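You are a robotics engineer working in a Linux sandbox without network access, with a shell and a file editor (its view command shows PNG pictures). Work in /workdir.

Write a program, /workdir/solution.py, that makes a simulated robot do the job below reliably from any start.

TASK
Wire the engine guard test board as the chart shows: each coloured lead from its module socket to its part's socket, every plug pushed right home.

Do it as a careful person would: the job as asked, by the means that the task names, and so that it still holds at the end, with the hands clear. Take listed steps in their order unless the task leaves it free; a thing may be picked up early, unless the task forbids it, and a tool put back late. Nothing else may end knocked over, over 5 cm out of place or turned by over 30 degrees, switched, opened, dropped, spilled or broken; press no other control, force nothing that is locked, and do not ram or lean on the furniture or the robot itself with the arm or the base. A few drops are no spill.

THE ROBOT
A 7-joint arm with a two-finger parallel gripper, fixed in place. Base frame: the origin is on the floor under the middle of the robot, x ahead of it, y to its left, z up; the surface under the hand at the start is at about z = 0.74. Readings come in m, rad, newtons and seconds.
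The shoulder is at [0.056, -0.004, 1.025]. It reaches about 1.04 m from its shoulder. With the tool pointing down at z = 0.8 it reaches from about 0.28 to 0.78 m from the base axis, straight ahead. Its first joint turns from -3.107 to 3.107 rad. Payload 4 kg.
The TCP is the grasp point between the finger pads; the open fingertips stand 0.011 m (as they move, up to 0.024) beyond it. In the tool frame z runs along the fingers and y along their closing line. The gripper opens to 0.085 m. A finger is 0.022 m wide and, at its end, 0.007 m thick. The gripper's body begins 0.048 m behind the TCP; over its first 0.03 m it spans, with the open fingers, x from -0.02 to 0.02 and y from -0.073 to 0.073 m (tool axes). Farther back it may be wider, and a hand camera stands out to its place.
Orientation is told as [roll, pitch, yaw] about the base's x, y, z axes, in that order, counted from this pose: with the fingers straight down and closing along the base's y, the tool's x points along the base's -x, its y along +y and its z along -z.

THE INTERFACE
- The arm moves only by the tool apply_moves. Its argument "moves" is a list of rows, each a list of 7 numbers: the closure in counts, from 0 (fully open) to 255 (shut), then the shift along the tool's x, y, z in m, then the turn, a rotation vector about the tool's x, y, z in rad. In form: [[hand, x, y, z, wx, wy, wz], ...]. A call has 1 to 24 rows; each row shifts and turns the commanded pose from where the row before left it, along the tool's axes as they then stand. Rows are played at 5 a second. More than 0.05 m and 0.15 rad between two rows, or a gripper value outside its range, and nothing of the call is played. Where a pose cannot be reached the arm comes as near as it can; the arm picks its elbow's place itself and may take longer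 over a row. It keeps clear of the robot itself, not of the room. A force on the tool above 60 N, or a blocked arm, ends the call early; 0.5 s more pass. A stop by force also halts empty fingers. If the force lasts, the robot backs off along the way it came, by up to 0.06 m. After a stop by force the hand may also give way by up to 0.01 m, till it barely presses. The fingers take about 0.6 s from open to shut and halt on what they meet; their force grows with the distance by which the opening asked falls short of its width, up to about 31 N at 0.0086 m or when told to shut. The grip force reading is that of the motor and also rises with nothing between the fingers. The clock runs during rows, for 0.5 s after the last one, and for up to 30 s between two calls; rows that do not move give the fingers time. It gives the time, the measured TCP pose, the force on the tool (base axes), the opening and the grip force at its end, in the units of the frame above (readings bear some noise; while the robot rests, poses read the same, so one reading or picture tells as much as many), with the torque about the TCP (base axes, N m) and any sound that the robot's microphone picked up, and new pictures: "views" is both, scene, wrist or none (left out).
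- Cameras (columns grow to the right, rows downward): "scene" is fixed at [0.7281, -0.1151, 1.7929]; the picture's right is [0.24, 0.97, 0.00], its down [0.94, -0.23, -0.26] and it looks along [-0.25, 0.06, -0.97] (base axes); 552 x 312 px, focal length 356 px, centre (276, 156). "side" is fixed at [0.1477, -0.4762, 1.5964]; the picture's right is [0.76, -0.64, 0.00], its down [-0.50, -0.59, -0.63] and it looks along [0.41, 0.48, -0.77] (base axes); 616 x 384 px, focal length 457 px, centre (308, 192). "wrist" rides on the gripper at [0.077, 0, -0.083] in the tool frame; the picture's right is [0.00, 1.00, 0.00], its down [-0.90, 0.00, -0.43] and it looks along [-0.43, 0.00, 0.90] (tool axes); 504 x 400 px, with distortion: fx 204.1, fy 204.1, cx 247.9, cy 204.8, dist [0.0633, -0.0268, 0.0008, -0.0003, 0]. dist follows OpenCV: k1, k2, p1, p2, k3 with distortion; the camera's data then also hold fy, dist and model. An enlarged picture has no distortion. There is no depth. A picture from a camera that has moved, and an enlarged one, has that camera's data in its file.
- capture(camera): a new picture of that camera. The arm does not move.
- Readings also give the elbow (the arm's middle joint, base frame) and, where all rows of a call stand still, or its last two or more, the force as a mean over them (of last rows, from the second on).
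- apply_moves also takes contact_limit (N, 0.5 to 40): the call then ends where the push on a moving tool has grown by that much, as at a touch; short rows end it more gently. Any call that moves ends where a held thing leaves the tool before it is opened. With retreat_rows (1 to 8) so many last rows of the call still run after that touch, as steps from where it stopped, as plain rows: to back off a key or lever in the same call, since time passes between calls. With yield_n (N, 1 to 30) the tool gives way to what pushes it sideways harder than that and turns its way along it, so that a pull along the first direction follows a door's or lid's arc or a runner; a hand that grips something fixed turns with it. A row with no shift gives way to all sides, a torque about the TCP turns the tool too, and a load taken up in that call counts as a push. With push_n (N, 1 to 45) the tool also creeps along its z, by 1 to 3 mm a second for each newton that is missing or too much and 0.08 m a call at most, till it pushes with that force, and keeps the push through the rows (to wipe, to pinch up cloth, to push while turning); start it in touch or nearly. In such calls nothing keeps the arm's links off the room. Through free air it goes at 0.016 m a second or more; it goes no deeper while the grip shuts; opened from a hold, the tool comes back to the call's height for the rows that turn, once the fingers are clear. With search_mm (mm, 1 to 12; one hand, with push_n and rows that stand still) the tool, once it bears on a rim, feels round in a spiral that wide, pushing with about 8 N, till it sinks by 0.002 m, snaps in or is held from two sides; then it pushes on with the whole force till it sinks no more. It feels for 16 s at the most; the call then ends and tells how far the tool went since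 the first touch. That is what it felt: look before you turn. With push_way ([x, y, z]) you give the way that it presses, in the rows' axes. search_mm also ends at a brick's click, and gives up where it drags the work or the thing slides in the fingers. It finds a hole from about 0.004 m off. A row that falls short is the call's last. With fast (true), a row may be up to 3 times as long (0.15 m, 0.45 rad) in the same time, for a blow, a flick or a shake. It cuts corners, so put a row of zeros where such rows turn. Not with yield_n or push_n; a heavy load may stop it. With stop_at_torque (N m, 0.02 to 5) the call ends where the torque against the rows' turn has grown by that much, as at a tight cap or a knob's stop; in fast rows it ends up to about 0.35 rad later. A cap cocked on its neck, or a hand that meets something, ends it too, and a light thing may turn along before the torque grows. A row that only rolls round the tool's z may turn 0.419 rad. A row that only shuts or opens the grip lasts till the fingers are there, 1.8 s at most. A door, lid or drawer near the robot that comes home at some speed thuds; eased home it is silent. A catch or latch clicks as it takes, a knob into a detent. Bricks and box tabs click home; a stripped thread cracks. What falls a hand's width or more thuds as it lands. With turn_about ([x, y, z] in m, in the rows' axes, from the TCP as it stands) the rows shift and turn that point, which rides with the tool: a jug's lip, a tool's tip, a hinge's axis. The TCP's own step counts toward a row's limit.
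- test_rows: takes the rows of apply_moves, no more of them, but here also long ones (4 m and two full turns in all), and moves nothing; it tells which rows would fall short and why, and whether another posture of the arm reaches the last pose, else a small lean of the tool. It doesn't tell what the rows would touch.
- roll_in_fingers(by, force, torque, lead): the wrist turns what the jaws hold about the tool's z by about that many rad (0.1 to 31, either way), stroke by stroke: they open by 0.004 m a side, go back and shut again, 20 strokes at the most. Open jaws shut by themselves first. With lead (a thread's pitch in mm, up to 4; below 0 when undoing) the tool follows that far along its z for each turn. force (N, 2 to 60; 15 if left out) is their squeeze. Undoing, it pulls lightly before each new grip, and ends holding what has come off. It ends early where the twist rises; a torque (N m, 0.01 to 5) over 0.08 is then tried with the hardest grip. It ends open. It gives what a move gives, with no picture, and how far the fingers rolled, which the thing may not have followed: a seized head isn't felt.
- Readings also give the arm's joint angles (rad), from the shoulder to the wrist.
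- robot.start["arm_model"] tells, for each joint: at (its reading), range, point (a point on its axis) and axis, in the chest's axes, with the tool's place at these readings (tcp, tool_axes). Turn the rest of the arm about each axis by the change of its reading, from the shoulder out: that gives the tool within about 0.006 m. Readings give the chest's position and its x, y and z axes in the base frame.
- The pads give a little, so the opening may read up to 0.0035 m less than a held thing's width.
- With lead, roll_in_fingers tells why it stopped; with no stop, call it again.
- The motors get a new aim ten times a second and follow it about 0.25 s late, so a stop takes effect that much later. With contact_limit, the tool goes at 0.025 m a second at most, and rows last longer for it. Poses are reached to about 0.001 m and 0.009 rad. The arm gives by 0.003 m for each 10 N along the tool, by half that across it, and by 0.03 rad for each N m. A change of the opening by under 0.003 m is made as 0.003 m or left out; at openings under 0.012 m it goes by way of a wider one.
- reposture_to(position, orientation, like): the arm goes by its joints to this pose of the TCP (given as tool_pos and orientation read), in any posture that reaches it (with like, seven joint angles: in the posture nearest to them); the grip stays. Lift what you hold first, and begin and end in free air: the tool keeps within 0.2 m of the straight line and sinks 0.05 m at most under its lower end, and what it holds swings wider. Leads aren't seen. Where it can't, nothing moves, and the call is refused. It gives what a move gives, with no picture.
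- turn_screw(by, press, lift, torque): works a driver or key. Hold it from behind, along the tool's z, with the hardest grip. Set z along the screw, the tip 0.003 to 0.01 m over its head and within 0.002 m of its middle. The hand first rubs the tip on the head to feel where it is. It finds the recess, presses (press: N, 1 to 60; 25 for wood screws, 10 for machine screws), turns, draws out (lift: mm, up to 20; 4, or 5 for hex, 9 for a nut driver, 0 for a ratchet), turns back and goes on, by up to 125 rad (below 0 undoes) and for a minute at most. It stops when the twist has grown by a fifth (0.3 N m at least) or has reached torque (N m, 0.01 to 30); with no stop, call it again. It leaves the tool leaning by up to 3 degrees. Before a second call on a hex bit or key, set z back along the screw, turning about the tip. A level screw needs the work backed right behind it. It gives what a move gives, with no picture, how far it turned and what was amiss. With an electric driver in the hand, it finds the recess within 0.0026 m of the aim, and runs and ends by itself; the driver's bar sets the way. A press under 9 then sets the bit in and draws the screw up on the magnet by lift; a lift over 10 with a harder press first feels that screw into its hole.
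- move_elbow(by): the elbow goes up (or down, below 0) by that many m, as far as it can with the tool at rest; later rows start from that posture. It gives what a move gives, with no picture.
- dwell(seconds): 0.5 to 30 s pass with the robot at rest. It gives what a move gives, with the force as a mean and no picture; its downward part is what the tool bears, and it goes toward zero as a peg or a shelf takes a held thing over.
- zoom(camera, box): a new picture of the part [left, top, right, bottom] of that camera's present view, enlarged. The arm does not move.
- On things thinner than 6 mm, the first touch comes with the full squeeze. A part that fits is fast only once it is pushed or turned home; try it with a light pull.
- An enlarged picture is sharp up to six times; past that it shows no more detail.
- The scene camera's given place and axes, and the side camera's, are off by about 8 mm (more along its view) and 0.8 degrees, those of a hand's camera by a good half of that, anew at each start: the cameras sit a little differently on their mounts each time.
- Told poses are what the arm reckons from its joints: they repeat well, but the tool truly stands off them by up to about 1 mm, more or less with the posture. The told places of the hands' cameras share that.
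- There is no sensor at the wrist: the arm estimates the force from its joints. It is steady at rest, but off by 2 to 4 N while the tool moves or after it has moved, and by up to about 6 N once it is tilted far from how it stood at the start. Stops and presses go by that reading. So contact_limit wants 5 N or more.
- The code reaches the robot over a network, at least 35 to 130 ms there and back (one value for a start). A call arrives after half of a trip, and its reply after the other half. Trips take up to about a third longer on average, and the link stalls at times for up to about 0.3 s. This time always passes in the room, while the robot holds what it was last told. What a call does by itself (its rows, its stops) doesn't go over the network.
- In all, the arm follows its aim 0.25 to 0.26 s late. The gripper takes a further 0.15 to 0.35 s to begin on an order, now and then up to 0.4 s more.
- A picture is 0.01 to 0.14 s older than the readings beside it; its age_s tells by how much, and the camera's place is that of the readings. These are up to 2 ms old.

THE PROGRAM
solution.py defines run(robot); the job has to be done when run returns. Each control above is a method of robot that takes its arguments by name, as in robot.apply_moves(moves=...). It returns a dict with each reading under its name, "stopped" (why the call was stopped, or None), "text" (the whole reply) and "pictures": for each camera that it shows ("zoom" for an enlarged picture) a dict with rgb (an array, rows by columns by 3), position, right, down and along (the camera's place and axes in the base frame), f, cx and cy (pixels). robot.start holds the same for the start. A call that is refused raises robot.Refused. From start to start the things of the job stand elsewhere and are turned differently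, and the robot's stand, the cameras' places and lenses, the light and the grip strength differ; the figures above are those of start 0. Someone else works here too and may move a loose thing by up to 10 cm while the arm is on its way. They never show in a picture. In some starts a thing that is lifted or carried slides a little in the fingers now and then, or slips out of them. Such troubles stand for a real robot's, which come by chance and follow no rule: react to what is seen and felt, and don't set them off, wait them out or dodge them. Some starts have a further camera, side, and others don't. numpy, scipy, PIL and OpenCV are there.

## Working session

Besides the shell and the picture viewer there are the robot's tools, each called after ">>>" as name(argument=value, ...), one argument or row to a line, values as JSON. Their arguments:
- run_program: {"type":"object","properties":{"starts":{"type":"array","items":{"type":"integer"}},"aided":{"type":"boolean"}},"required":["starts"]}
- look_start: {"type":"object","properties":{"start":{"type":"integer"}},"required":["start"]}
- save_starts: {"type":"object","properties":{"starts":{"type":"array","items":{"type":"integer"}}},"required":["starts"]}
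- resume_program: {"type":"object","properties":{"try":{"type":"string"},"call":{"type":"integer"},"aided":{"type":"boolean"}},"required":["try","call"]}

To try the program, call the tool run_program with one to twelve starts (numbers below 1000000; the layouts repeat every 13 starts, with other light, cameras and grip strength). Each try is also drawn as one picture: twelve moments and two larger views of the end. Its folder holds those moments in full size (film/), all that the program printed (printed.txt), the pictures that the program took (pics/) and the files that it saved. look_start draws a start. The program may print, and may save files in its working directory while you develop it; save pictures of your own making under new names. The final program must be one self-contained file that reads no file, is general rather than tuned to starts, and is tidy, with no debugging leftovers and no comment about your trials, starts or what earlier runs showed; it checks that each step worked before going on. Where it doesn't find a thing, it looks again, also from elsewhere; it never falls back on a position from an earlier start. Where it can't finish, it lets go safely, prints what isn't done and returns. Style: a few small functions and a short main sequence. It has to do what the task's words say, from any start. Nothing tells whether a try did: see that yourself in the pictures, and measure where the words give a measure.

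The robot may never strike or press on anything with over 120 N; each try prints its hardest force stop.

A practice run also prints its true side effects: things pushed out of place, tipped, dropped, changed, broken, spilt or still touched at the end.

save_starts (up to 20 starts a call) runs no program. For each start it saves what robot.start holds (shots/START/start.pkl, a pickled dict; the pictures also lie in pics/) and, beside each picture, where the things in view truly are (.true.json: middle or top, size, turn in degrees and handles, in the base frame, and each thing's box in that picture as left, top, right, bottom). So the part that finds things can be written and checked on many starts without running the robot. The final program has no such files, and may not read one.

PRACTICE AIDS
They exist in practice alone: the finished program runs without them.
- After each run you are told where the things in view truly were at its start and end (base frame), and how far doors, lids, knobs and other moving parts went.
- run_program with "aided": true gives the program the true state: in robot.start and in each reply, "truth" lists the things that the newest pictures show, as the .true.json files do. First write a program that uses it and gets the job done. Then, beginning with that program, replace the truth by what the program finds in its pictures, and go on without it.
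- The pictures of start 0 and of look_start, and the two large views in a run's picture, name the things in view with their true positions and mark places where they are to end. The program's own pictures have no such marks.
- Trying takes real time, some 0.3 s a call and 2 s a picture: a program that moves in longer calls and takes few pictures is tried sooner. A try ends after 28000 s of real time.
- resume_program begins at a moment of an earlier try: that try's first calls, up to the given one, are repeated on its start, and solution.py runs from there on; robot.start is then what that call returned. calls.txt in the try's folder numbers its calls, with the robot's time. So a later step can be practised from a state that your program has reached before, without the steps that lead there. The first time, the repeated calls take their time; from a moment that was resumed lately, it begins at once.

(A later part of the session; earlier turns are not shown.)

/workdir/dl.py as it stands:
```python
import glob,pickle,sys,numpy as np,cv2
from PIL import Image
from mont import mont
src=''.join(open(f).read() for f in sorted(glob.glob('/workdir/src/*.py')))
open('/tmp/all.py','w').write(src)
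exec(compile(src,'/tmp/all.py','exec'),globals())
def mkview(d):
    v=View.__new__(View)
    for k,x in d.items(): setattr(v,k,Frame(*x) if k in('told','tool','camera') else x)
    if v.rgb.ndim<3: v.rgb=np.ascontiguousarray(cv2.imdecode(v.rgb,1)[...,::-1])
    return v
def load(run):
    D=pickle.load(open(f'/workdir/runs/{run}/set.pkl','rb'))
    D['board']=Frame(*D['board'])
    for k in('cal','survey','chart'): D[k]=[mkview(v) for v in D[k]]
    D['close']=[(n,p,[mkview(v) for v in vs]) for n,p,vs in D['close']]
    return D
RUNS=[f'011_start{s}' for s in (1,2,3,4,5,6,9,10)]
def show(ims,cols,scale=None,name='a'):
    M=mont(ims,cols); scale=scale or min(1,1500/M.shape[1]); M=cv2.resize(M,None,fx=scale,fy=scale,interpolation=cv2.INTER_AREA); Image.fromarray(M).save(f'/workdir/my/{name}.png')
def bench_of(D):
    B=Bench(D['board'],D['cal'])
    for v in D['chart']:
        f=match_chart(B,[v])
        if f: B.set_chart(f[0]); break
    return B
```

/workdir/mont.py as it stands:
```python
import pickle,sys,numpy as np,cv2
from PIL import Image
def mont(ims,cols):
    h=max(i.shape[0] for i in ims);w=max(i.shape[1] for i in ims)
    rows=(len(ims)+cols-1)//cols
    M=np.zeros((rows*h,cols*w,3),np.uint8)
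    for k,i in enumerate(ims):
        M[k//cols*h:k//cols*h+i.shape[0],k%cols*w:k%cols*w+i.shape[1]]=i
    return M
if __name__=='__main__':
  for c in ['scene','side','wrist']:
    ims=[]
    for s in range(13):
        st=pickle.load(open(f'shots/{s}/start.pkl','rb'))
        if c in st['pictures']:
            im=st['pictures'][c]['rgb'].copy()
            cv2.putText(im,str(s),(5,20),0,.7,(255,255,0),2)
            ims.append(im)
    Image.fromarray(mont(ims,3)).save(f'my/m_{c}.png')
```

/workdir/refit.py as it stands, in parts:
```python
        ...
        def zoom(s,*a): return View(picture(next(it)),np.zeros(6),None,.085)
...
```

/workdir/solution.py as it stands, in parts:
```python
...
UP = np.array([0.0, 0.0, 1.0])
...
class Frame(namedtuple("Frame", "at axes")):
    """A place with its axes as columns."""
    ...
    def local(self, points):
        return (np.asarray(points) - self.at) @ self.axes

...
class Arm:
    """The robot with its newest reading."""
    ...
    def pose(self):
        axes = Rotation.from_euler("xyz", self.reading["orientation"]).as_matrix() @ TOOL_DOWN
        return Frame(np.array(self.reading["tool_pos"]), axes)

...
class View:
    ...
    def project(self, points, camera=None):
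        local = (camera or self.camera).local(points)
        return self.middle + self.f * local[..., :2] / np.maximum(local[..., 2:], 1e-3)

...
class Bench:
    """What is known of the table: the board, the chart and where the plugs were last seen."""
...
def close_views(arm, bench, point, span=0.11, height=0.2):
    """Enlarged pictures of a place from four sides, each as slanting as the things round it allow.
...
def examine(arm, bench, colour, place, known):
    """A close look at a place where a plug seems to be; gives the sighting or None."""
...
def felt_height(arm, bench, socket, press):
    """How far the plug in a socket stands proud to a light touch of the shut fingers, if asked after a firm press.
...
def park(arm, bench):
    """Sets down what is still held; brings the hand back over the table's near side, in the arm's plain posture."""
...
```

```bash
cd /workdir; cp solution.py /tmp/solution036.py; for d in runs/036_start*; do echo "== $d"; cat $d/printed.txt | head -5; ls $d; done 2>&1 | head -80; cat summ.py; cat pv.py; cat endw.py; head -5 runs/036_start108/calls.txt; ls runs/036_start108/film; ls runs/036_start108/pics | tail
```

```text
== runs/036_start108
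calls.txt
film
film.png
pics
printed.txt
solution.py
== runs/036_start109
calls.txt
film
film.png
pics
printed.txt
solution.py
== runs/036_start110
calls.txt
film
film.png
pics
printed.txt
solution.py
== runs/036_start111
calls.txt
film
film.png
pics
printed.txt
solution.py
== runs/036_start112
calls.txt
film
film.png
pics
printed.txt
solution.py
== runs/036_start113
calls.txt
film
film.png
pics
printed.txt
solution.py
== runs/036_start114
calls.txt
film
film.png
pics
printed.txt
solution.py
== runs/036_start115
calls.txt
film
film.png
pics
printed.txt
solution.py
== runs/036_start116
calls.txt
film
film.png
pics
printed.txt
solution.py
== runs/036_start117
calls.txt
film
film.png
pics
printed.txt
solution.py
== runs/036_start118
calls.txt
film
film.png
pics
printed.txt
solution.py
== runs/036_start119
calls.txt
film
import sys,re,glob
for r in sys.argv[1:]:
  for d in sorted(glob.glob(f'/workdir/runs/{r}*')):
    L=open(d+'/log.txt').read().split('\n'); out=[]; cur=None
    for l in L:
        m=re.search(r'== socket (\d+) (\w+)',l)
        if m: cur=[f"{m[1]}{m[2][:3]}:"]; out.append(cur); continue
        if '== inspect' in l: cur=['INSPECT']; out.append(cur); continue
        if cur is None: continue
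        if 'examine' in l and l.endswith('None'): cur.append('x')
        if 'plan lay' in l: cur.append('C' if 'cord' in l else 'A' if 'again' in l else 'L')
        if 'plan insert' in l: cur.append('I')
        if 'no plan' in l: cur.append('0')
        if 'take False' in l: cur.append('[take]')
        if 'again False' in l: cur.append('[again]')
        if 'carry False' in l: cur.append('[carry]')
        if 'start_pin' in l: cur.append('[pin]' if 'False' in l else ('' if len(re.findall(r' 2[45]/',l))<2 else f"p{len(re.findall(r' 2[45]/',l))//2+1}"))
        if 'press' in l: cur.append('[press]' if 'False' in l else '+')
        if 'pop' in l: cur.append('[POP]')
        if 'thud' in l: cur.append('[THUD]')
        if 'out of reach' in l: cur.append('[reach]')
        if 'REFUSED' in l: cur.append('[ref]')
        if 'left the' in l or 'leaves' in l: cur.append('[slip]')
        if 'Traceback' in l: cur.append('[CRASH]')
    print(d.split('/')[-1],len(out),' '.join(''.join(c) for c in out))
"""pv.py RUN lo hi [cols]: the program's own pictures of an untraced run"""
import sys,glob,os,cv2,numpy as np
from mont import mont
run,lo,hi=sys.argv[1],int(sys.argv[2]),int(sys.argv[3]); cols=int(sys.argv[4]) if len(sys.argv)>4 else 4
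num=lambda f:int(os.path.basename(f).split('_')[0])
fs=sorted([f for f in glob.glob(f'runs/{run}/pics/*_zoom.png') if lo<=num(f)<=hi],key=num)
w=1500//cols; ims=[]
for f in fs:
    im=cv2.resize(cv2.imread(f),(w,w*4//5),interpolation=cv2.INTER_AREA); cv2.putText(im,str(num(f)),(3,14),0,.5,(255,255,0),1); ims.append(im)
cv2.imwrite(sys.argv[5] if len(sys.argv)>5 else 'my/a.png',mont(ims,cols))
import sys,glob,cv2,numpy as np,os,json,pickle
tiles=[]
for r in sorted(glob.glob(f'/workdir/runs/{sys.argv[1]}_start*')):
    fs=sorted(glob.glob(f'{r}/pics/*_zoom.png'),key=lambda f:int(os.path.basename(f).split('_')[0]))
    D=pickle.load(open(f'{r}/data.pkl','rb')); at,ax=[d for d in D if d[0]=='bench'][0][1][0]
    S=[[x,(2.5-i)*p,0.012] for x,p in ((0.015,0.046),(-0.06,0.056)) for i in range(6)]
    good=[f for f in fs[-5:] if (lambda j:j["position"][2]<1.15 and j["position"][0]>0.3)(json.load(open(f[:-3]+'json')))]
    for s in (2,7):
        P=at+ax@np.array(S[s])
        for f in (good[1],good[-1]):
            j=json.load(open(f[:-3]+'json')); im=cv2.imread(f)
            q=np.array([j['right'],j['down'],j['along']])@(P-j['position']); u,v=j['cx']+j['f']*q[0]/q[2],j['cy']+j['f']*q[1]/q[2]
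            k=186/(j['f']*0.055/q[2]); t=cv2.warpAffine(im,np.array([[k,0,93-k*u],[0,k,93-k*v]]),(186,186),flags=cv2.INTER_CUBIC)
            cv2.putText(t,f'{r[-2:]}:{s}',(3,14),0,.5,(0,255,255),1); tiles.append(t)
while len(tiles)%8: tiles.append(0*tiles[0])
cv2.imwrite('/workdir/my/a.png',np.vstack([np.hstack(tiles[i:i+8]) for i in range(0,len(tiles),8)]))
1 0.9 s apply_moves
2 5.5 s apply_moves
3 15.0 s reposture_to
4 17.1 s apply_moves
5 17.2 s zoom
00_0s.png
01_51s.png
02_100s.png
03_218s.png
04_349s.png
05_562s.png
06_814s.png
07_1010s.png
08_1243s.png
09_1612s.png
10_1990s.png
11_2398s.png
970_zoom.json
970_zoom.png
973_zoom.json
973_zoom.png
976_zoom.json
976_zoom.png
979_zoom.json
979_zoom.png
984_zoom.json
984_zoom.png
```

View /workdir/runs/036_start108/film.png

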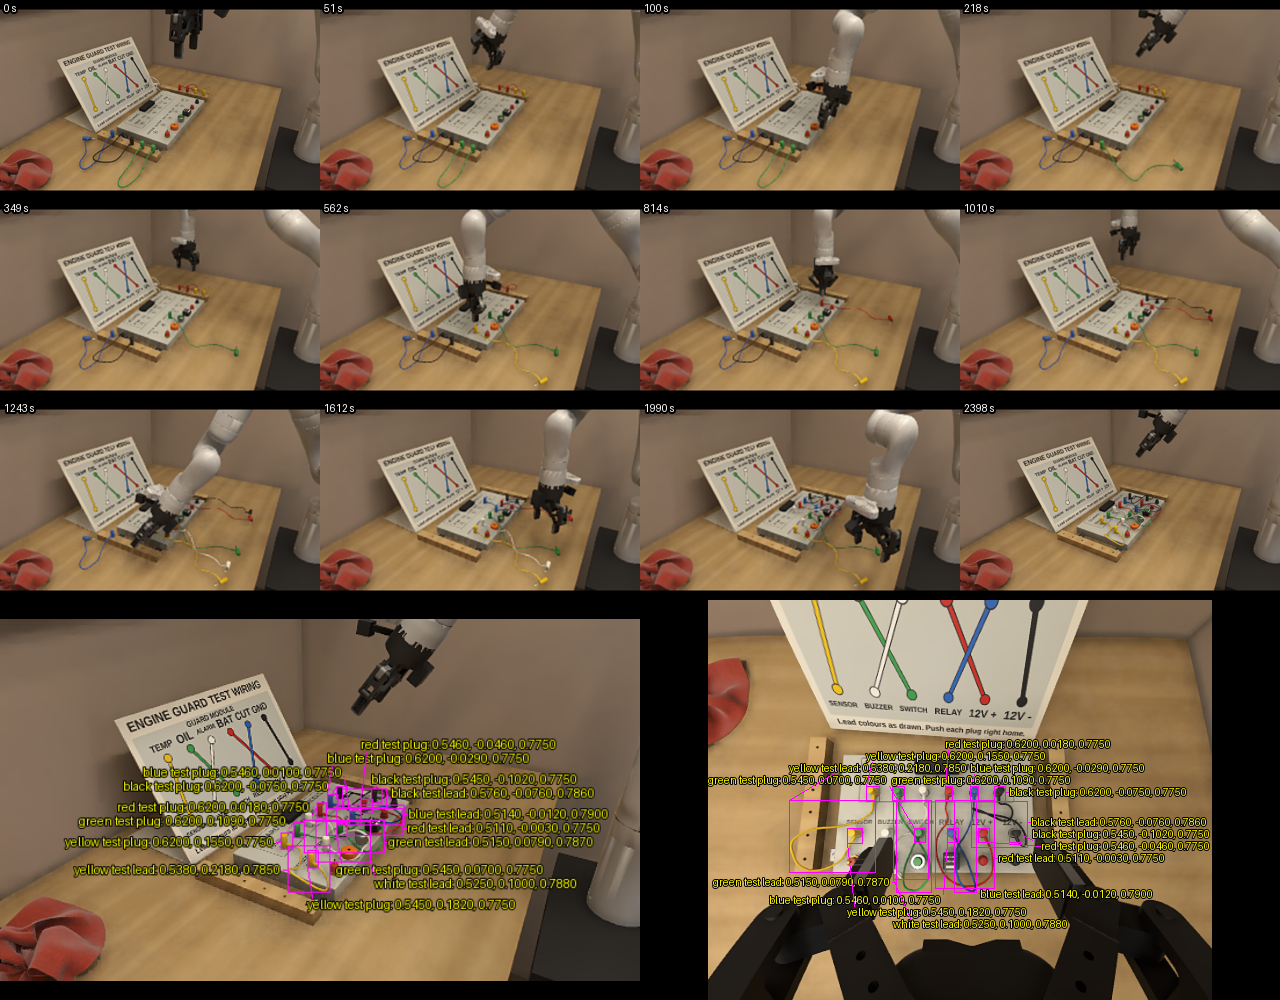

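```bash
cd /workdir && wc -c runs/036_start*/printed.txt | tail -13; cut -d' ' -f4- runs/036_start110/calls.txt | sort | uniq -c | head; python - <<'E'
import glob,cv2,numpy as np
ims=[];ims2=[]
for r in sorted(glob.glob('runs/036_start*')):
    im=cv2.imread(r+'/film.png')[600:1000,708:1212]
    t=im.copy(); cv2.putText(t,r[-3:],(3,20),0,.7,(255,255,0),2); ims.append(cv2.resize(t,(500,400)))
    f=sorted(glob.glob(r+'/film/*.png'))[-1]; im=cv2.imread(f); print(f,im.shape)
    ims2.append(im)
cv2.imwrite('my/a.png',np.vstack([np.hstack(ims[i:i+3]) for i in range(0,12,3)]))
E
cat mkres.py; cat endv.py; cat dur.py
```

```text
0 runs/036_start108/printed.txt
0 runs/036_start109/printed.txt
0 runs/036_start110/printed.txt
0 runs/036_start111/printed.txt
0 runs/036_start112/printed.txt
0 runs/036_start113/printed.txt
0 runs/036_start114/printed.txt
0 runs/036_start115/printed.txt
0 runs/036_start116/printed.txt
0 runs/036_start117/printed.txt
0 runs/036_start118/printed.txt
0 runs/036_start119/printed.txt
0 total
   1245 apply_moves
     63 reposture_to
    338 test_rows
    226 zoom
runs/036_start108/film/11_2398s.png (400, 640, 3)
runs/036_start109/film/11_2779s.png (400, 640, 3)
runs/036_start110/film/11_3318s.png (400, 640, 3)
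runs/036_start111/film/11_3060s.png (400, 640, 3)
runs/036_start112/film/11_2638s.png (400, 640, 3)
runs/036_start113/film/11_2756s.png (400, 640, 3)
runs/036_start114/film/11_2223s.png (400, 640, 3)
runs/036_start115/film/11_2490s.png (400, 640, 3)
runs/036_start116/film/11_2434s.png (400, 640, 3)
runs/036_start117/film/11_2593s.png (400, 640, 3)
runs/036_start118/film/11_2428s.png (400, 640, 3)
runs/036_start119/film/11_2496s.png (400, 640, 3)
"""mkres.py RUN plugged : header for a resumed untraced run -> dev/res0.py"""
import sys,pickle,numpy as np
board,chart,grey,wiring,me=[d for d in pickle.load(open(f'runs/{sys.argv[1]}/data.pkl','rb')) if d[0]=='bench'][0][1]
L=lambda a:'np.array(%r)'%np.asarray(a).tolist()
open('dev/res0.py','w').write(f'''
def resumed(robot):
    robot.start=dict(robot.start); robot.start['pictures']={{**robot.capture(camera='wrist')['pictures'],**robot.capture(camera='scene')['pictures']}}
    arm=Arm(robot); arm.mount_error={L(me)}; arm.closure=255 if arm.width<.02 else 0
    import warnings; warnings.simplefilter('ignore')
    b=Bench(Frame({L(board[0])},{L(board[1])}),[arm.zoom(arm.pose.at,.3)]); b.grey={L(grey)}; b.wiring={wiring}; b.set_chart(Frame({L(chart[0])},{L(chart[1])}))
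    a_bench(b,arm)
    for s in [{sys.argv[2]}]: b.plugged[s]=upright(b.holes[s])
    for s in PART_SOCKETS: b.last_seen[b.wiring[s]]=[stage(b,s)]
    return arm,b
def both(tag):
    arm=G['arm']; add(arm.robot.capture(camera='wrist')['pictures']['wrist']['rgb'],tag); outside(tag,arm.pose.at,.35)
''')
import sys,glob,cv2,numpy as np,os,json
rows=[]
for a in sys.argv[1:]:
    r,s=a.split(':'); s=int(s)
    fs=sorted(glob.glob(f'/workdir/runs/{r}/pics/*_zoom.png'),key=lambda f:int(os.path.basename(f).split('_')[0]))
    import pickle
    D=pickle.load(open(f'/workdir/runs/{r}/data.pkl','rb')); at,ax=[d for d in D if d[0]=='bench'][0][1][0]
    S=[[x,(2.5-i)*p,0.012] for x,p in ((0.015,0.046),(-0.06,0.056)) for i in range(6)]
    P=at+ax@np.array(S[s]); row=[]
    for f in fs[-5:]:
        j=json.load(open(f[:-3]+'json')); im=cv2.imread(f)
        if j["position"][2]>1.15 or j["position"][0]<0.3: continue
        q=np.array([j['right'],j['down'],j['along']])@(P-j['position']); u,v=j['cx']+j['f']*q[0]/q[2],j['cy']+j['f']*q[1]/q[2]
        k=375/(j['f']*0.09/q[2]); row.append(cv2.warpAffine(im,np.array([[k,0,187-k*u],[0,k,150-k*v]]),(375,300),flags=cv2.INTER_CUBIC))
    rows.append(np.hstack((row+[np.zeros((300,375,3),np.uint8)]*4)[:4]))
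cv2.imwrite('/workdir/my/a.png',np.vstack(rows))
import sys
L=[l.split() for l in open(f'runs/{sys.argv[1]}/calls.txt') if l[0].isdigit()]
run=[];t0=0
for l in L:
    t=float(l[1])
    if l[3]=='apply_moves': run.append((l[0],t,t-t0))
    else:
        if len(run)>8: print(run[0][0],int(run[0][1]),' '.join(f'{d:.1f}' for _,_,d in run))
        run=[]
    t0=t
```

View /workdir/my/a.png

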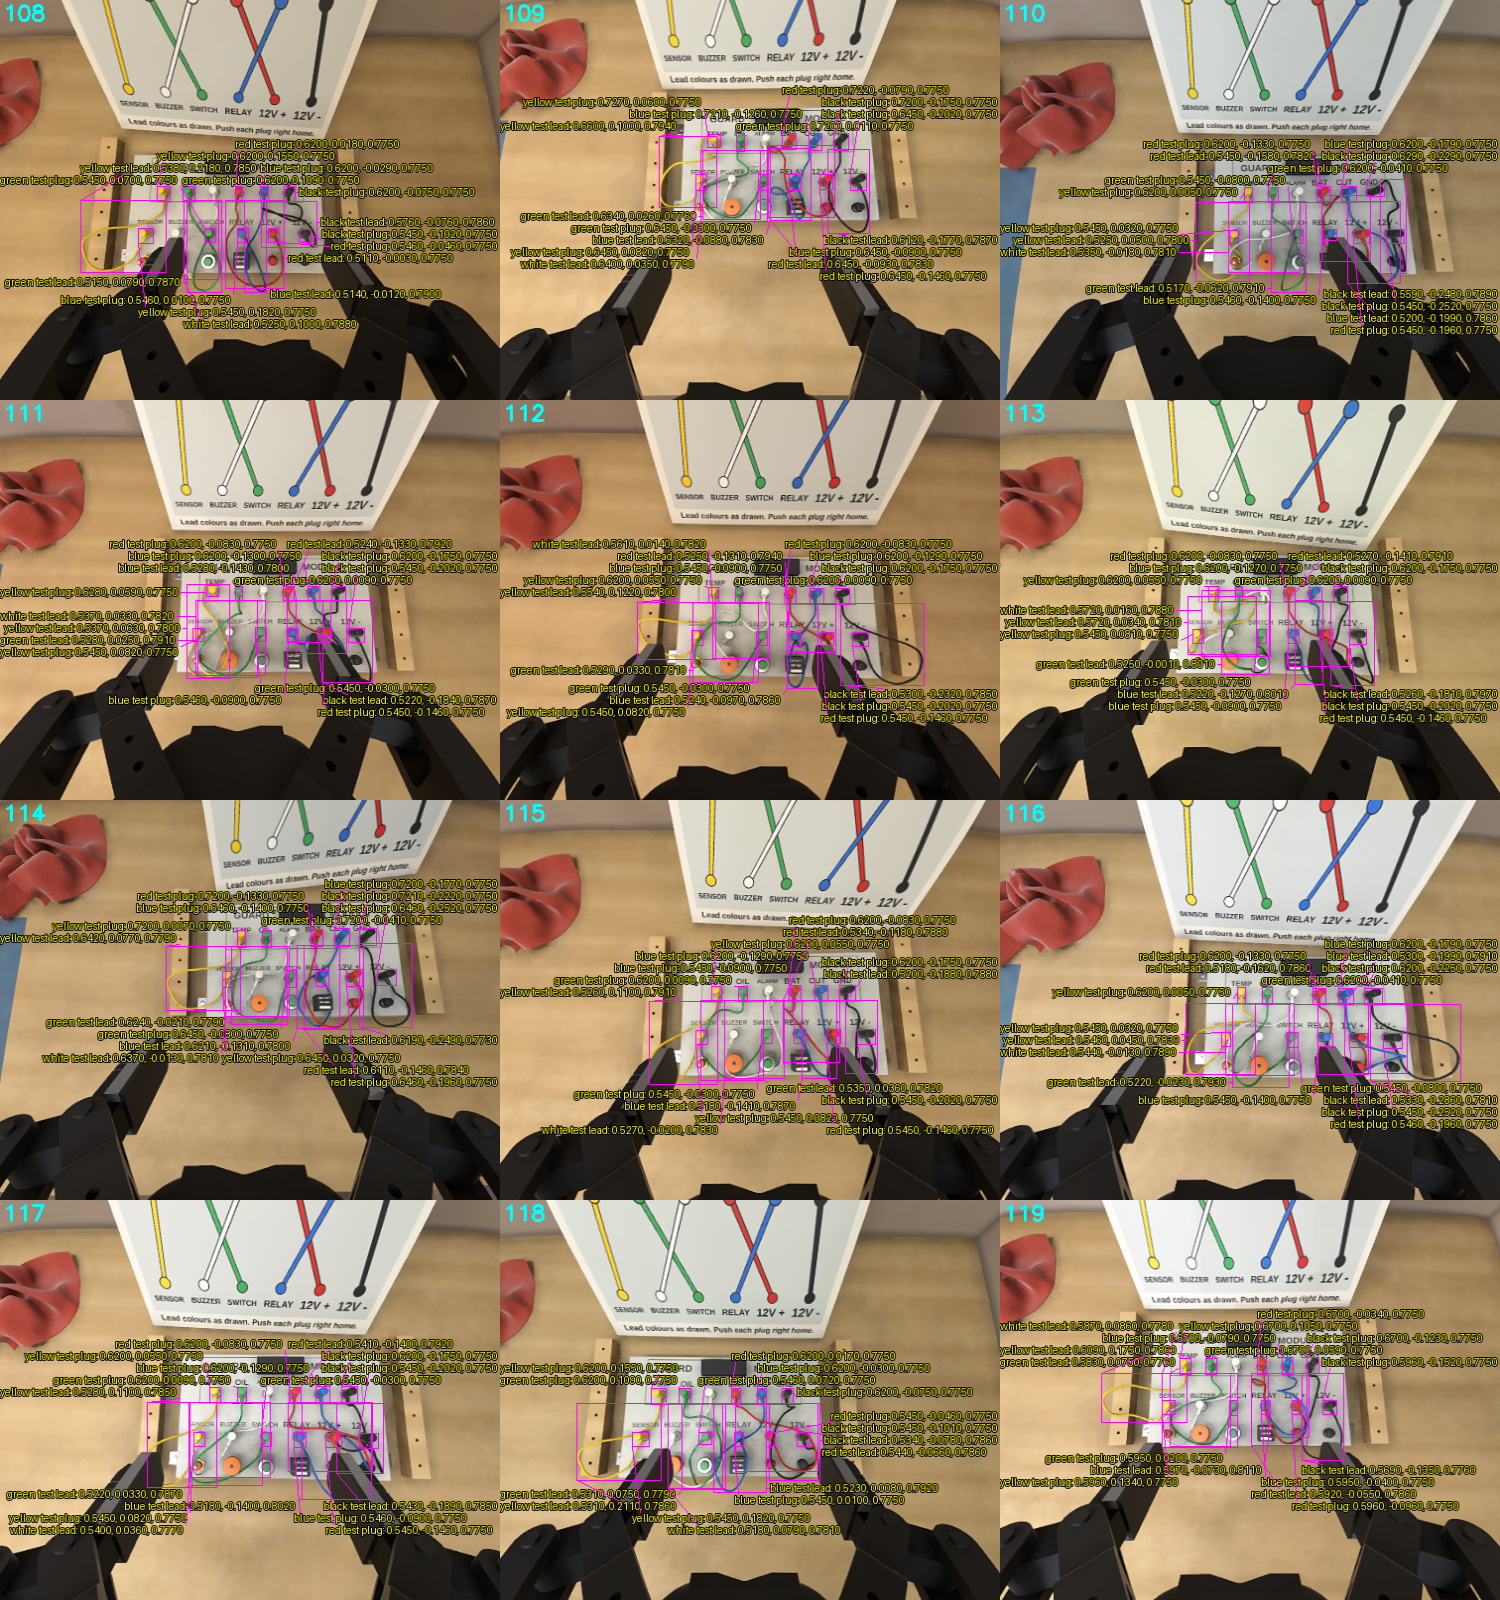

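```bash
cd /workdir && export OMP_NUM_THREADS=1; cat refit.py; for d in runs/036_start*; do echo $(basename $d) $(tail -1 $d/calls.txt) $(grep -c reposture $d/calls.txt); done; nproc; cat runs/036_start108/pics/984_zoom.json
```

```text
"""board + mount error of an untraced run, from its saved pictures"""
from dl import *
import json,glob,os
def picture(f):
    j=json.load(open(f[:-3]+'json')); j['rgb']=cv2.imread(f)[...,::-1].copy(); return j
def refit(run):
    fs=sorted(glob.glob(f'/workdir/runs/{run}/pics/*_zoom.png'),key=lambda f:int(os.path.basename(f).split('_')[0]))
    it=iter(fs)
    class A:
        mount_error=np.zeros(6); mount=Frame(np.zeros(3),np.eye(3)); aim=None
        def go(s,*a,**k): pass
        def viewing_poses(s,*a): return iter([])
        def zoom(s,*a): return View(picture(next(it)),np.zeros(6),None,.085)
    a=A(); board,views=fit_board(a,spot_board(a))
    return Bench(board,views),a.mount_error
if __name__=='__main__':
    import sys
    b,me=refit(sys.argv[1]); print(b.board,me,b.grey)
    pickle.dump([('bench',[tuple(b.board),tuple(b.chart),b.grey,['yellow','green','white','red','blue','black','yellow','white','green','blue','red','black'],me])],open(f'runs/{sys.argv[1]}/data.pkl','wb'))
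036_start108 1358 2397.8 s reposture_to 38
036_start109 1591 2778.7 s reposture_to 47
036_start110 1872 3317.6 s reposture_to 63
036_start111 1737 3060.0 s reposture_to 55
036_start112 1436 2637.7 s reposture_to 46
036_start113 1557 2755.5 s reposture_to 54
036_start114 1295 2222.9 s reposture_to 38
036_start115 1417 2489.8 s reposture_to 44
036_start116 1373 2433.8 s reposture_to 42
036_start117 1474 2592.6 s reposture_to 46
036_start118 1430 2428.3 s reposture_to 44
036_start119 1474 2496.3 s reposture_to 50
1
{"position": [0.2774, 0.0557, 0.9331], "right": [-0.8101, 0.5862, -0.0032], "down": [0.5277, 0.7317, 0.4315], "along": [0.2553, 0.3479, -0.9021], "f": 1015.8, "cx": -127.7, "cy": 83.4, "age_s": 0.034}
```

```bash
cd /workdir && python dur.py 036_start110 | cut -c1-260
```

```text
94 158 2.6 2.2 2.4 2.1 1.4 2.0 2.0 2.2 9.6 2.0 2.2 3.4 2.4 1.4 2.0 1.7
150 254 5.3 1.6 2.2 2.4 1.4 2.0 2.0 4.8 9.6 4.8 2.4 3.4 2.0 2.0 1.2 1.2 1.2 1.2 1.2 1.4 1.6 1.2 1.2 1.4 1.4 1.9 2.2 1.4 2.0 2.6 2.4 1.0 1.0 2.0 2.8 1.2 1.2 1.1 1.9 2.5 2.4 1.8
231 399 4.8 1.6 2.4 2.4 1.4 2.0 2.0 4.0 9.6 4.6 2.2 3.3 2.5 1.4 2.0 1.8
288 507 5.4 1.8 1.6 2.1 2.2 1.4 2.0 2.0 5.4 1.2 9.6 4.4 2.2 3.4 2.0 2.0 1.2 1.2 1.2 1.2 1.2 1.3 1.7 1.1 1.2 1.2 1.2 1.2 1.2 2.0 1.4 2.0 2.1 1.4 2.0 2.6 2.4 1.0 1.0 2.0 2.8 1.2 1.2 1.6 2.6 2.3 1.6
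371 662 2.3 1.7 2.2 2.4 1.4 2.2 2.0 6.0 1.5 2.2 2.3 1.4 2.0 1.8
422 747 3.4 1.5 2.3 2.3 1.6 2.0 2.0 2.6 9.6 5.4 1.0 2.4 3.4 2.0 2.0 1.2 1.1 1.2 1.2 1.4 1.6 1.2 1.2 1.2 1.2 1.2 1.8 1.4 2.0 0.9 1.4 2.0 2.6 2.4 1.0 1.0 2.0 2.8 1.2 1.2 1.2 1.2 1.6 2.6 2.3 1.8
504 890 5.2 1.6 2.2 2.4 1.4 2.2 1.9 4.2 9.6 3.4 2.2 3.4 2.0 2.0 1.2 1.2 1.2 1.1 1.2 1.4 1.6 1.2 1.2 1.2 1.4 1.4 2.0 1.0 1.4 2.0 2.5 2.4 1.0 1.0 2.0 2.8 1.2 1.2 1.2 1.6 2.6 2.4 1.8
583 1030 3.2 1.6 2.4 2.3 1.6 2.0 2.0 9.0 2.2 2.4 1.3 2.0 1.8
635 1117 5.0 1.8 2.2 2.2 1.4 2.0 2.0 4.2 9.6 4.0 2.2 3.3 2.0 2.0 1.2 1.2 1.2 1.2 1.2 1.4 1.6 1.2 1.1 1.2 1.2 1.8 1.4 2.0 1.0 1.4 2.0 2.8 2.4 0.9 1.0 2.0 2.9 1.2 1.2 1.2 1.6 2.6 2.4 1.8
727 1260 2.8 1.6 2.4 2.2 1.6 2.0 2.0 4.4 9.6 5.0 2.2 3.2 2.3 1.5 1.9 1.8
781 1363 4.0 2.2 2.4 2.2 1.4 2.0 2.1 3.4 9.6 3.0 2.2 3.0 2.4 1.3 2.0 1.8
837 1476 5.4 2.4 1.8 2.4 2.2 1.6 1.9 2.3 5.4 2.0 9.6 3.3 2.2 3.4 2.0 2.0 1.2 1.2 1.2 1.2 1.2 1.4 1.6 1.1 1.4 1.4 2.0 2.2 1.4 2.0 2.6 2.4 1.0 0.9 2.0 2.8 1.2 1.2 1.2 1.6 2.6 2.4 1.8
905 1605 3.2 1.8 2.2 2.2 1.4 2.0 1.9 3.6 2.2 2.4 1.4 2.0 1.8
946 1673 3.6 1.8 2.4 2.2 1.4 2.0 2.0 8.0 2.1 2.4 1.4 2.0 1.6
984 1739 2.6 1.8 2.2 2.4 1.4 2.0 2.0 3.4 2.2 2.4 1.3 2.0 2.0
1021 1797 4.3 1.8 2.3 2.5 1.3 2.0 2.0 15.8 2.2 2.0 2.0 1.2 1.1 1.2 1.2 1.3 1.3 1.7 1.2 1.1 1.2 1.8 1.4 2.0 2.2 1.4 2.0 2.6 2.4 1.0 0.9 2.0 2.8 1.2 1.2 1.2 1.2 1.6 2.6 2.4 1.8
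1087 1919 4.0 1.5 2.3 2.2 1.3 2.2 2.0 3.8 2.1 2.4 1.4 2.0 1.8
1125 1985 5.4 1.6 2.2 2.2 1.6 2.0 2.0 6.6 2.2 2.4 1.4 2.0 1.6
1166 2057 5.0 1.8 2.2 2.4 1.6 1.9 2.0 12.0 3.3 2.1 2.0 2.2 1.2 1.2 1.1 1.2 1.2 1.4 1.6 1.2 1.2 1.2 1.2 1.2 1.2 2.0 1.4 2.0 2.2 1.4 2.0 2.6 2.4 1.0 1.0 2.0 2.7 1.3 1.2 1.1 1.2 1.6 2.6 2.4 1.8
1236 2187 3.6 2.2 2.4 2.4 1.3 2.0 2.0 4.0 2.2 2.4 1.4 2.0 1.6
1277 2252 3.2 1.8 2.4 2.4 1.6 2.0 2.0 3.4 2.2 2.4 1.4 2.0 1.6
1315 2318 5.0 1.8 2.4 2.2 1.4 2.0 1.9 7.0 2.1 2.4 1.4 2.0 1.6
1352 2388 5.4 1.6 2.4 2.2 1.4 2.0 2.0 12.1 2.2 2.0 2.0 1.2 1.2 1.2 1.2 1.2 1.4 1.6 1.1 1.3 1.1 1.4 1.4 2.0 2.2 1.4 2.0 2.6 2.4 1.0 1.0 1.9 2.8 1.2 1.2 1.2 1.2 1.6 2.6 2.4 1.6
1418 2511 4.0 1.6 2.2 2.4 1.4 2.0 2.0 3.2 2.2 2.3 1.4 2.0 1.6
1456 2581 5.0 1.6 2.4 2.4 2.2 1.9 2.0 13.5 1.0 2.2 2.0 2.0 1.2 1.2 1.2 1.2 1.2 1.4 1.5 1.2 1.2 1.2 1.2 1.2 1.2 1.2 1.2 1.2 2.4 1.2 2.0 2.7 1.4 2.0 2.6 2.4 1.6
1512 2678 2.6 1.6 2.0 2.8 1.2 1.2 1.1 1.2 1.2 1.2 1.0 1.2 2.6 2.4 1.8
1568 2757 4.7 1.6 2.4 2.4 1.4 2.0 2.0 5.4 2.6 2.2 2.0 2.0 1.2 1.2 1.2 1.2 1.1 1.4 1.6 1.2 1.2 1.2 1.2 1.2 1.2 1.2 2.2 1.4 2.0 1.0 1.3 2.0 2.6 2.4 1.0 1.0 2.0 2.8 1.2 1.1 1.2 1.2 1.6 2.6 2.4 1.8
1617 2844 2.2 1.8 2.0 2.6 2.4 1.4 1.0 1.9 2.6 2.4 1.4 1.0 2.0 2.6 2.4 1.4 1.0 2.0 2.6 2.4 2.4 1.0 2.0 2.5 2.4 1.4 1.0 2.0 2.6 2.4 1.4 1.0 2.0 2.6 2.3 1.4 1.0 2.0 2.6 2.4 1.4 1.0 2.0 2.6 2.4 1.4 1.0 2.0 2.6 2.3 1.8
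1693 2978 4.8 1.6 2.4 2.4 1.4 2.0 2.0 10.9 4.0 2.2 2.0 2.0 1.2 1.2 1.2 1.2 1.2 1.4 1.6 1.2 1.2 1.1 1.2 1.8 1.4 2.0 2.2 1.6 2.0 2.6 2.4 1.0 0.9 2.0 2.8 1.2 1.2 1.3 1.2 1.5 2.6 2.4 1.8
1761 3105 5.4 1.0 1.6 2.4 2.4 1.4 2.1 2.0 12.6 3.0 2.2 2.0 2.0 1.2 1.2 1.2 1.2 1.2 1.4 1.6 1.2 1.2 1.2 1.2 1.2 1.7 1.4 2.0 2.2 1.4 2.0 2.6 2.4 1.0 1.0 2.0 2.8 1.2 1.2 1.2 1.2 1.6 2.6 2.4 1.8
1809 3199 2.2 1.9 2.0 2.6 2.4 1.4 1.0 2.0 2.6 2.4 1.3 1.1 2.0 2.5 2.4 1.4 1.0 2.0 2.6 2.4 1.4 1.0 2.1 2.6 2.3 1.4 1.0 2.0 2.6 2.4 2.4 1.0 2.0 2.6 2.4 1.4 1.0 2.0 2.5 2.5 1.3 1.0 2.0 2.6 2.4 1.4 1.0 2.0 2.6 2.4 1.4 1.0 2.0 2.5 2.4 1.4 1.0 2.0 2.6 2.4 1.8
```

```bash
cd /workdir && export OMP_NUM_THREADS=1; for s in $(seq 108 119); do python refit.py 036_start$s >/dev/null 2>&1; done; cat > mkchk.py <<'E'
import glob,pickle,numpy as np
T={}
for r in sorted(glob.glob('runs/036_start*')):
    board,chart,grey,wiring,me=pickle.load(open(r+'/data.pkl','rb'))[0][1]
    t=float(open(r+'/calls.txt').read().strip().split('\n')[-1].split()[1])
    T[t]=[np.asarray(a).tolist() for a in (board[0],board[1],grey,me)]
    print(r,np.round(board[0],4))
open('solution.py','w').write(open('/tmp/solution036.py').read()+f'''
T={T!r}
def run(robot):
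    at,ax,grey,me=map(np.array,T[min(T,key=lambda t:abs(t-robot.start["clock"]))])
    robot.start=dict(robot.start); robot.start['pictures']=robot.capture(camera='wrist')['pictures']
    arm=Arm(robot); arm.mount_error=me
    import warnings; warnings.simplefilter('ignore')
    b=Bench(Frame(at,ax),[arm.zoom(arm.pose.at,.3)]); b.grey=grey; b.wiring={wiring}
    tiles=[]
    for s in (2,7):
        P=b.holes[s]+0.012*UP
        sg=examine(arm,b,'white',P,[])
        vs=sg.views if sg else close_views(arm,b,P)
        print('seen',s,sg and (sg.standing,np.round(1000*(sg.plug.at-b.holes[s]),1)))
        for v in (vs*4)[:4]:
            u,w=v.project(P); k=186/(v.f*0.055/v.camera.local(P)[2])
            tiles.append(cv2.warpAffine(v.rgb[...,::-1].copy(),np.array([[k,0,93-k*u],[0,k,93-k*w]]),(186,186),flags=cv2.INTER_CUBIC))
        park(arm,b)
    cv2.imwrite('white.png',np.hstack(tiles))
    print('felt mm',{{s:round(1000*felt_height(arm,b,s,False),2) for s in (1,2,7,8)}})
''')
E
python mkchk.py
```

```text
runs/036_start108 [0.6108 0.0398 0.7701]
runs/036_start109 [ 0.7101 -0.0584  0.7702]
runs/036_start110 [ 0.6092 -0.1096  0.7705]
runs/036_start111 [ 0.6105 -0.0593  0.7705]
runs/036_start112 [ 0.6101 -0.0598  0.7704]
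runs/036_start113 [ 0.6106 -0.0605  0.7706]
runs/036_start114 [ 0.71   -0.11    0.7703]
runs/036_start115 [ 0.6101 -0.0597  0.7705]
runs/036_start116 [ 0.6096 -0.109   0.7702]
runs/036_start117 [ 0.6101 -0.0598  0.7702]
runs/036_start118 [0.61   0.0395 0.7704]
runs/036_start119 [ 0.6603 -0.0097  0.7703]
```

>>> resume_program(
  try="036_start113",
  call=1557,
)

```text
start 113: the program ran to its end; ended at 2862 s after 78 calls; force stops 0; side effects: none; picture: runs/037_start113/film.png
truly, at the start (base frame, m): green test lead middle [0.477, 0.113, 0.777]; green test plug middle [0.426, 0.105, 0.746], turned -83.0 degrees; green test plug middle [0.549, 0.134, 0.746], turned 108.0 degrees; black test lead middle [0.597, 0.217, 0.761]; black test plug middle [0.608, 0.142, 0.747], turned 64.0 degrees; black test plug middle [0.631, 0.177, 0.77], turned 90.0 degrees; blue test lead middle [0.735, 0.155, 0.774]; blue test plug middle [0.669, 0.139, 0.752], turned 79.0 degrees; blue test plug middle [0.748, 0.254, 0.747], turned -85.0 degrees; yellow test lead middle [0.425, -0.216, 0.744]; yellow test plug middle [0.373, -0.232, 0.746], turned -136.0 degrees; yellow test plug middle [0.408, -0.157, 0.748], turned 75.0 degrees; red test lead middle [0.61, -0.376, 0.752]; red test plug middle [0.589, -0.297, 0.77], turned -90.0 degrees; red test plug middle [0.631, -0.297, 0.77], turned -90.0 degrees; white test lead middle [0.73, -0.324, 0.766]
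truly, at the end (base frame, m): green test lead middle [0.525, -0.001, 0.801]; green test plug middle [0.62, 0.009, 0.775], turned 180.0 degrees; green test plug middle [0.545, -0.03, 0.775], turned 163.0 degrees; black test lead middle [0.526, -0.181, 0.797]; black test plug middle [0.62, -0.175, 0.775], turned 178.0 degrees; black test plug middle [0.545, -0.202, 0.775], turned -158.0 degrees; blue test lead middle [0.522, -0.127, 0.801]; blue test plug middle [0.62, -0.127, 0.775], turned 159.0 degrees; blue test plug middle [0.545, -0.09, 0.775], turned -160.0 degrees; yellow test lead middle [0.572, 0.034, 0.781]; yellow test plug middle [0.62, 0.055, 0.775], turned 179.0 degrees; yellow test plug middle [0.545, 0.081, 0.775], turned 173.0 degrees; red test lead middle [0.527, -0.141, 0.791]; red test plug middle [0.545, -0.146, 0.775], turned -158.0 degrees; red test plug middle [0.62, -0.083, 0.775], turned 179.0 degrees; white test lead middle [0.572, 0.016, 0.788]
seen 2 None
seen 7 None
felt mm {1: np.float64(-0.43), 2: np.float64(1.97), 7: np.float64(-0.33), 8: np.float64(-0.23)}
```

```bash
cd /workdir; ls -d runs/037*; cat runs/037*/printed.txt
```

```text
runs/037_start113
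seen 2 None
seen 7 None
felt mm {1: np.float64(-0.43), 2: np.float64(1.97), 7: np.float64(-0.33), 8: np.float64(-0.23)}
```

```bash
cd /workdir && cp /tmp/solution036.py solution.py && python - <<'E'
import cv2,numpy as np
im=cv2.imread('runs/037_start113/white.png'); im=cv2.resize(im,None,fx=2,fy=2,interpolation=cv2.INTER_CUBIC)
cv2.imwrite('my/a.png',np.vstack([im[:,:1488],im[:,1488:]]))
E
python dur.py 036_start113 | tail -12 | cut -c1-300
```

```text
1024 1801 3.0 1.8 2.3 2.4 1.6 2.0 2.0 4.4 2.2 2.4 1.4 2.0 1.8
1061 1865 3.6 1.6 2.2 2.4 1.4 2.1 2.0 6.6 2.2 2.3 1.5 2.1 1.8
1098 1934 4.4 1.6 2.2 2.6 1.6 2.0 2.0 13.4 2.3 2.0 2.1 1.1 1.3 1.2 1.2 1.2 1.2 1.4 1.6 1.2 1.2 1.2 1.2 1.3 2.0 1.4 2.0 2.3 2.0 2.1 2.6 2.4 1.0 1.0 2.0 2.8 1.2 1.3 1.2 1.2 1.6 2.6 2.4 1.8
1167 2058 2.5 1.6 2.3 2.2 1.4 2.2 2.0 2.8 2.2 2.4 1.4 2.0 1.9
1205 2122 5.4 1.5 1.8 2.4 2.4 1.4 2.0 2.0 7.8 2.2 2.4 1.6 2.0 1.9
1243 2189 5.5 1.6 2.2 2.4 1.4 2.0 2.0 10.4 4.1 2.2 2.0 2.0 1.3 1.2 1.2 1.2 1.2 1.2 1.4 1.6 1.2 1.2 1.4 1.4 2.0 2.5 1.3 2.1 2.6 2.4 1.0 1.0 2.0 2.9 1.2 1.2 1.2 1.2 1.6 2.6 2.4 2.2
1309 2314 5.4 1.7 1.6 2.4 2.2 1.4 2.0 2.0 4.6 2.2 2.4 1.4 2.1 1.8
1351 2386 5.4 1.2 2.0 2.4 2.3 1.3 2.0 2.0 8.0 2.2 2.4 1.4 2.0 1.8
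1393 2457 2.5 1.8 2.4 2.4 1.6 2.1 2.0 5.9 2.2 2.4 1.4 2.0 1.8
1430 2518 4.4 2.0 2.5 2.4 1.4 2.0 2.0 13.2 2.2 2.0 2.0 1.2 1.2 1.3 1.2 1.2 1.2 1.4 1.6 1.3 1.2 1.4 1.4 2.0 2.2 1.4 2.0 2.6 2.4 1.1 1.1 2.0 2.8 1.2 1.3 1.2 1.2 1.6 2.6 2.4 1.8
1474 2611 2.2 1.8 2.0 2.6 2.4 1.4 1.0 2.0 2.6 2.4 1.4 1.1 2.0 2.6 2.4 1.9
1509 2664 2.2 1.8 2.1 2.6 2.4 1.4 1.0 2.0 2.6 2.4 1.4 1.0 2.1 2.6 2.4 2.4 1.0 2.0 2.6 2.5 1.4 1.0 2.0 2.6 2.4 1.4 1.0 2.0 2.6 2.4 1.4 1.0 2.0 2.6 2.5 1.4 1.0 2.0 2.6 2.4 1.4 1.0 2.0 2.6 2.4 1.8
```

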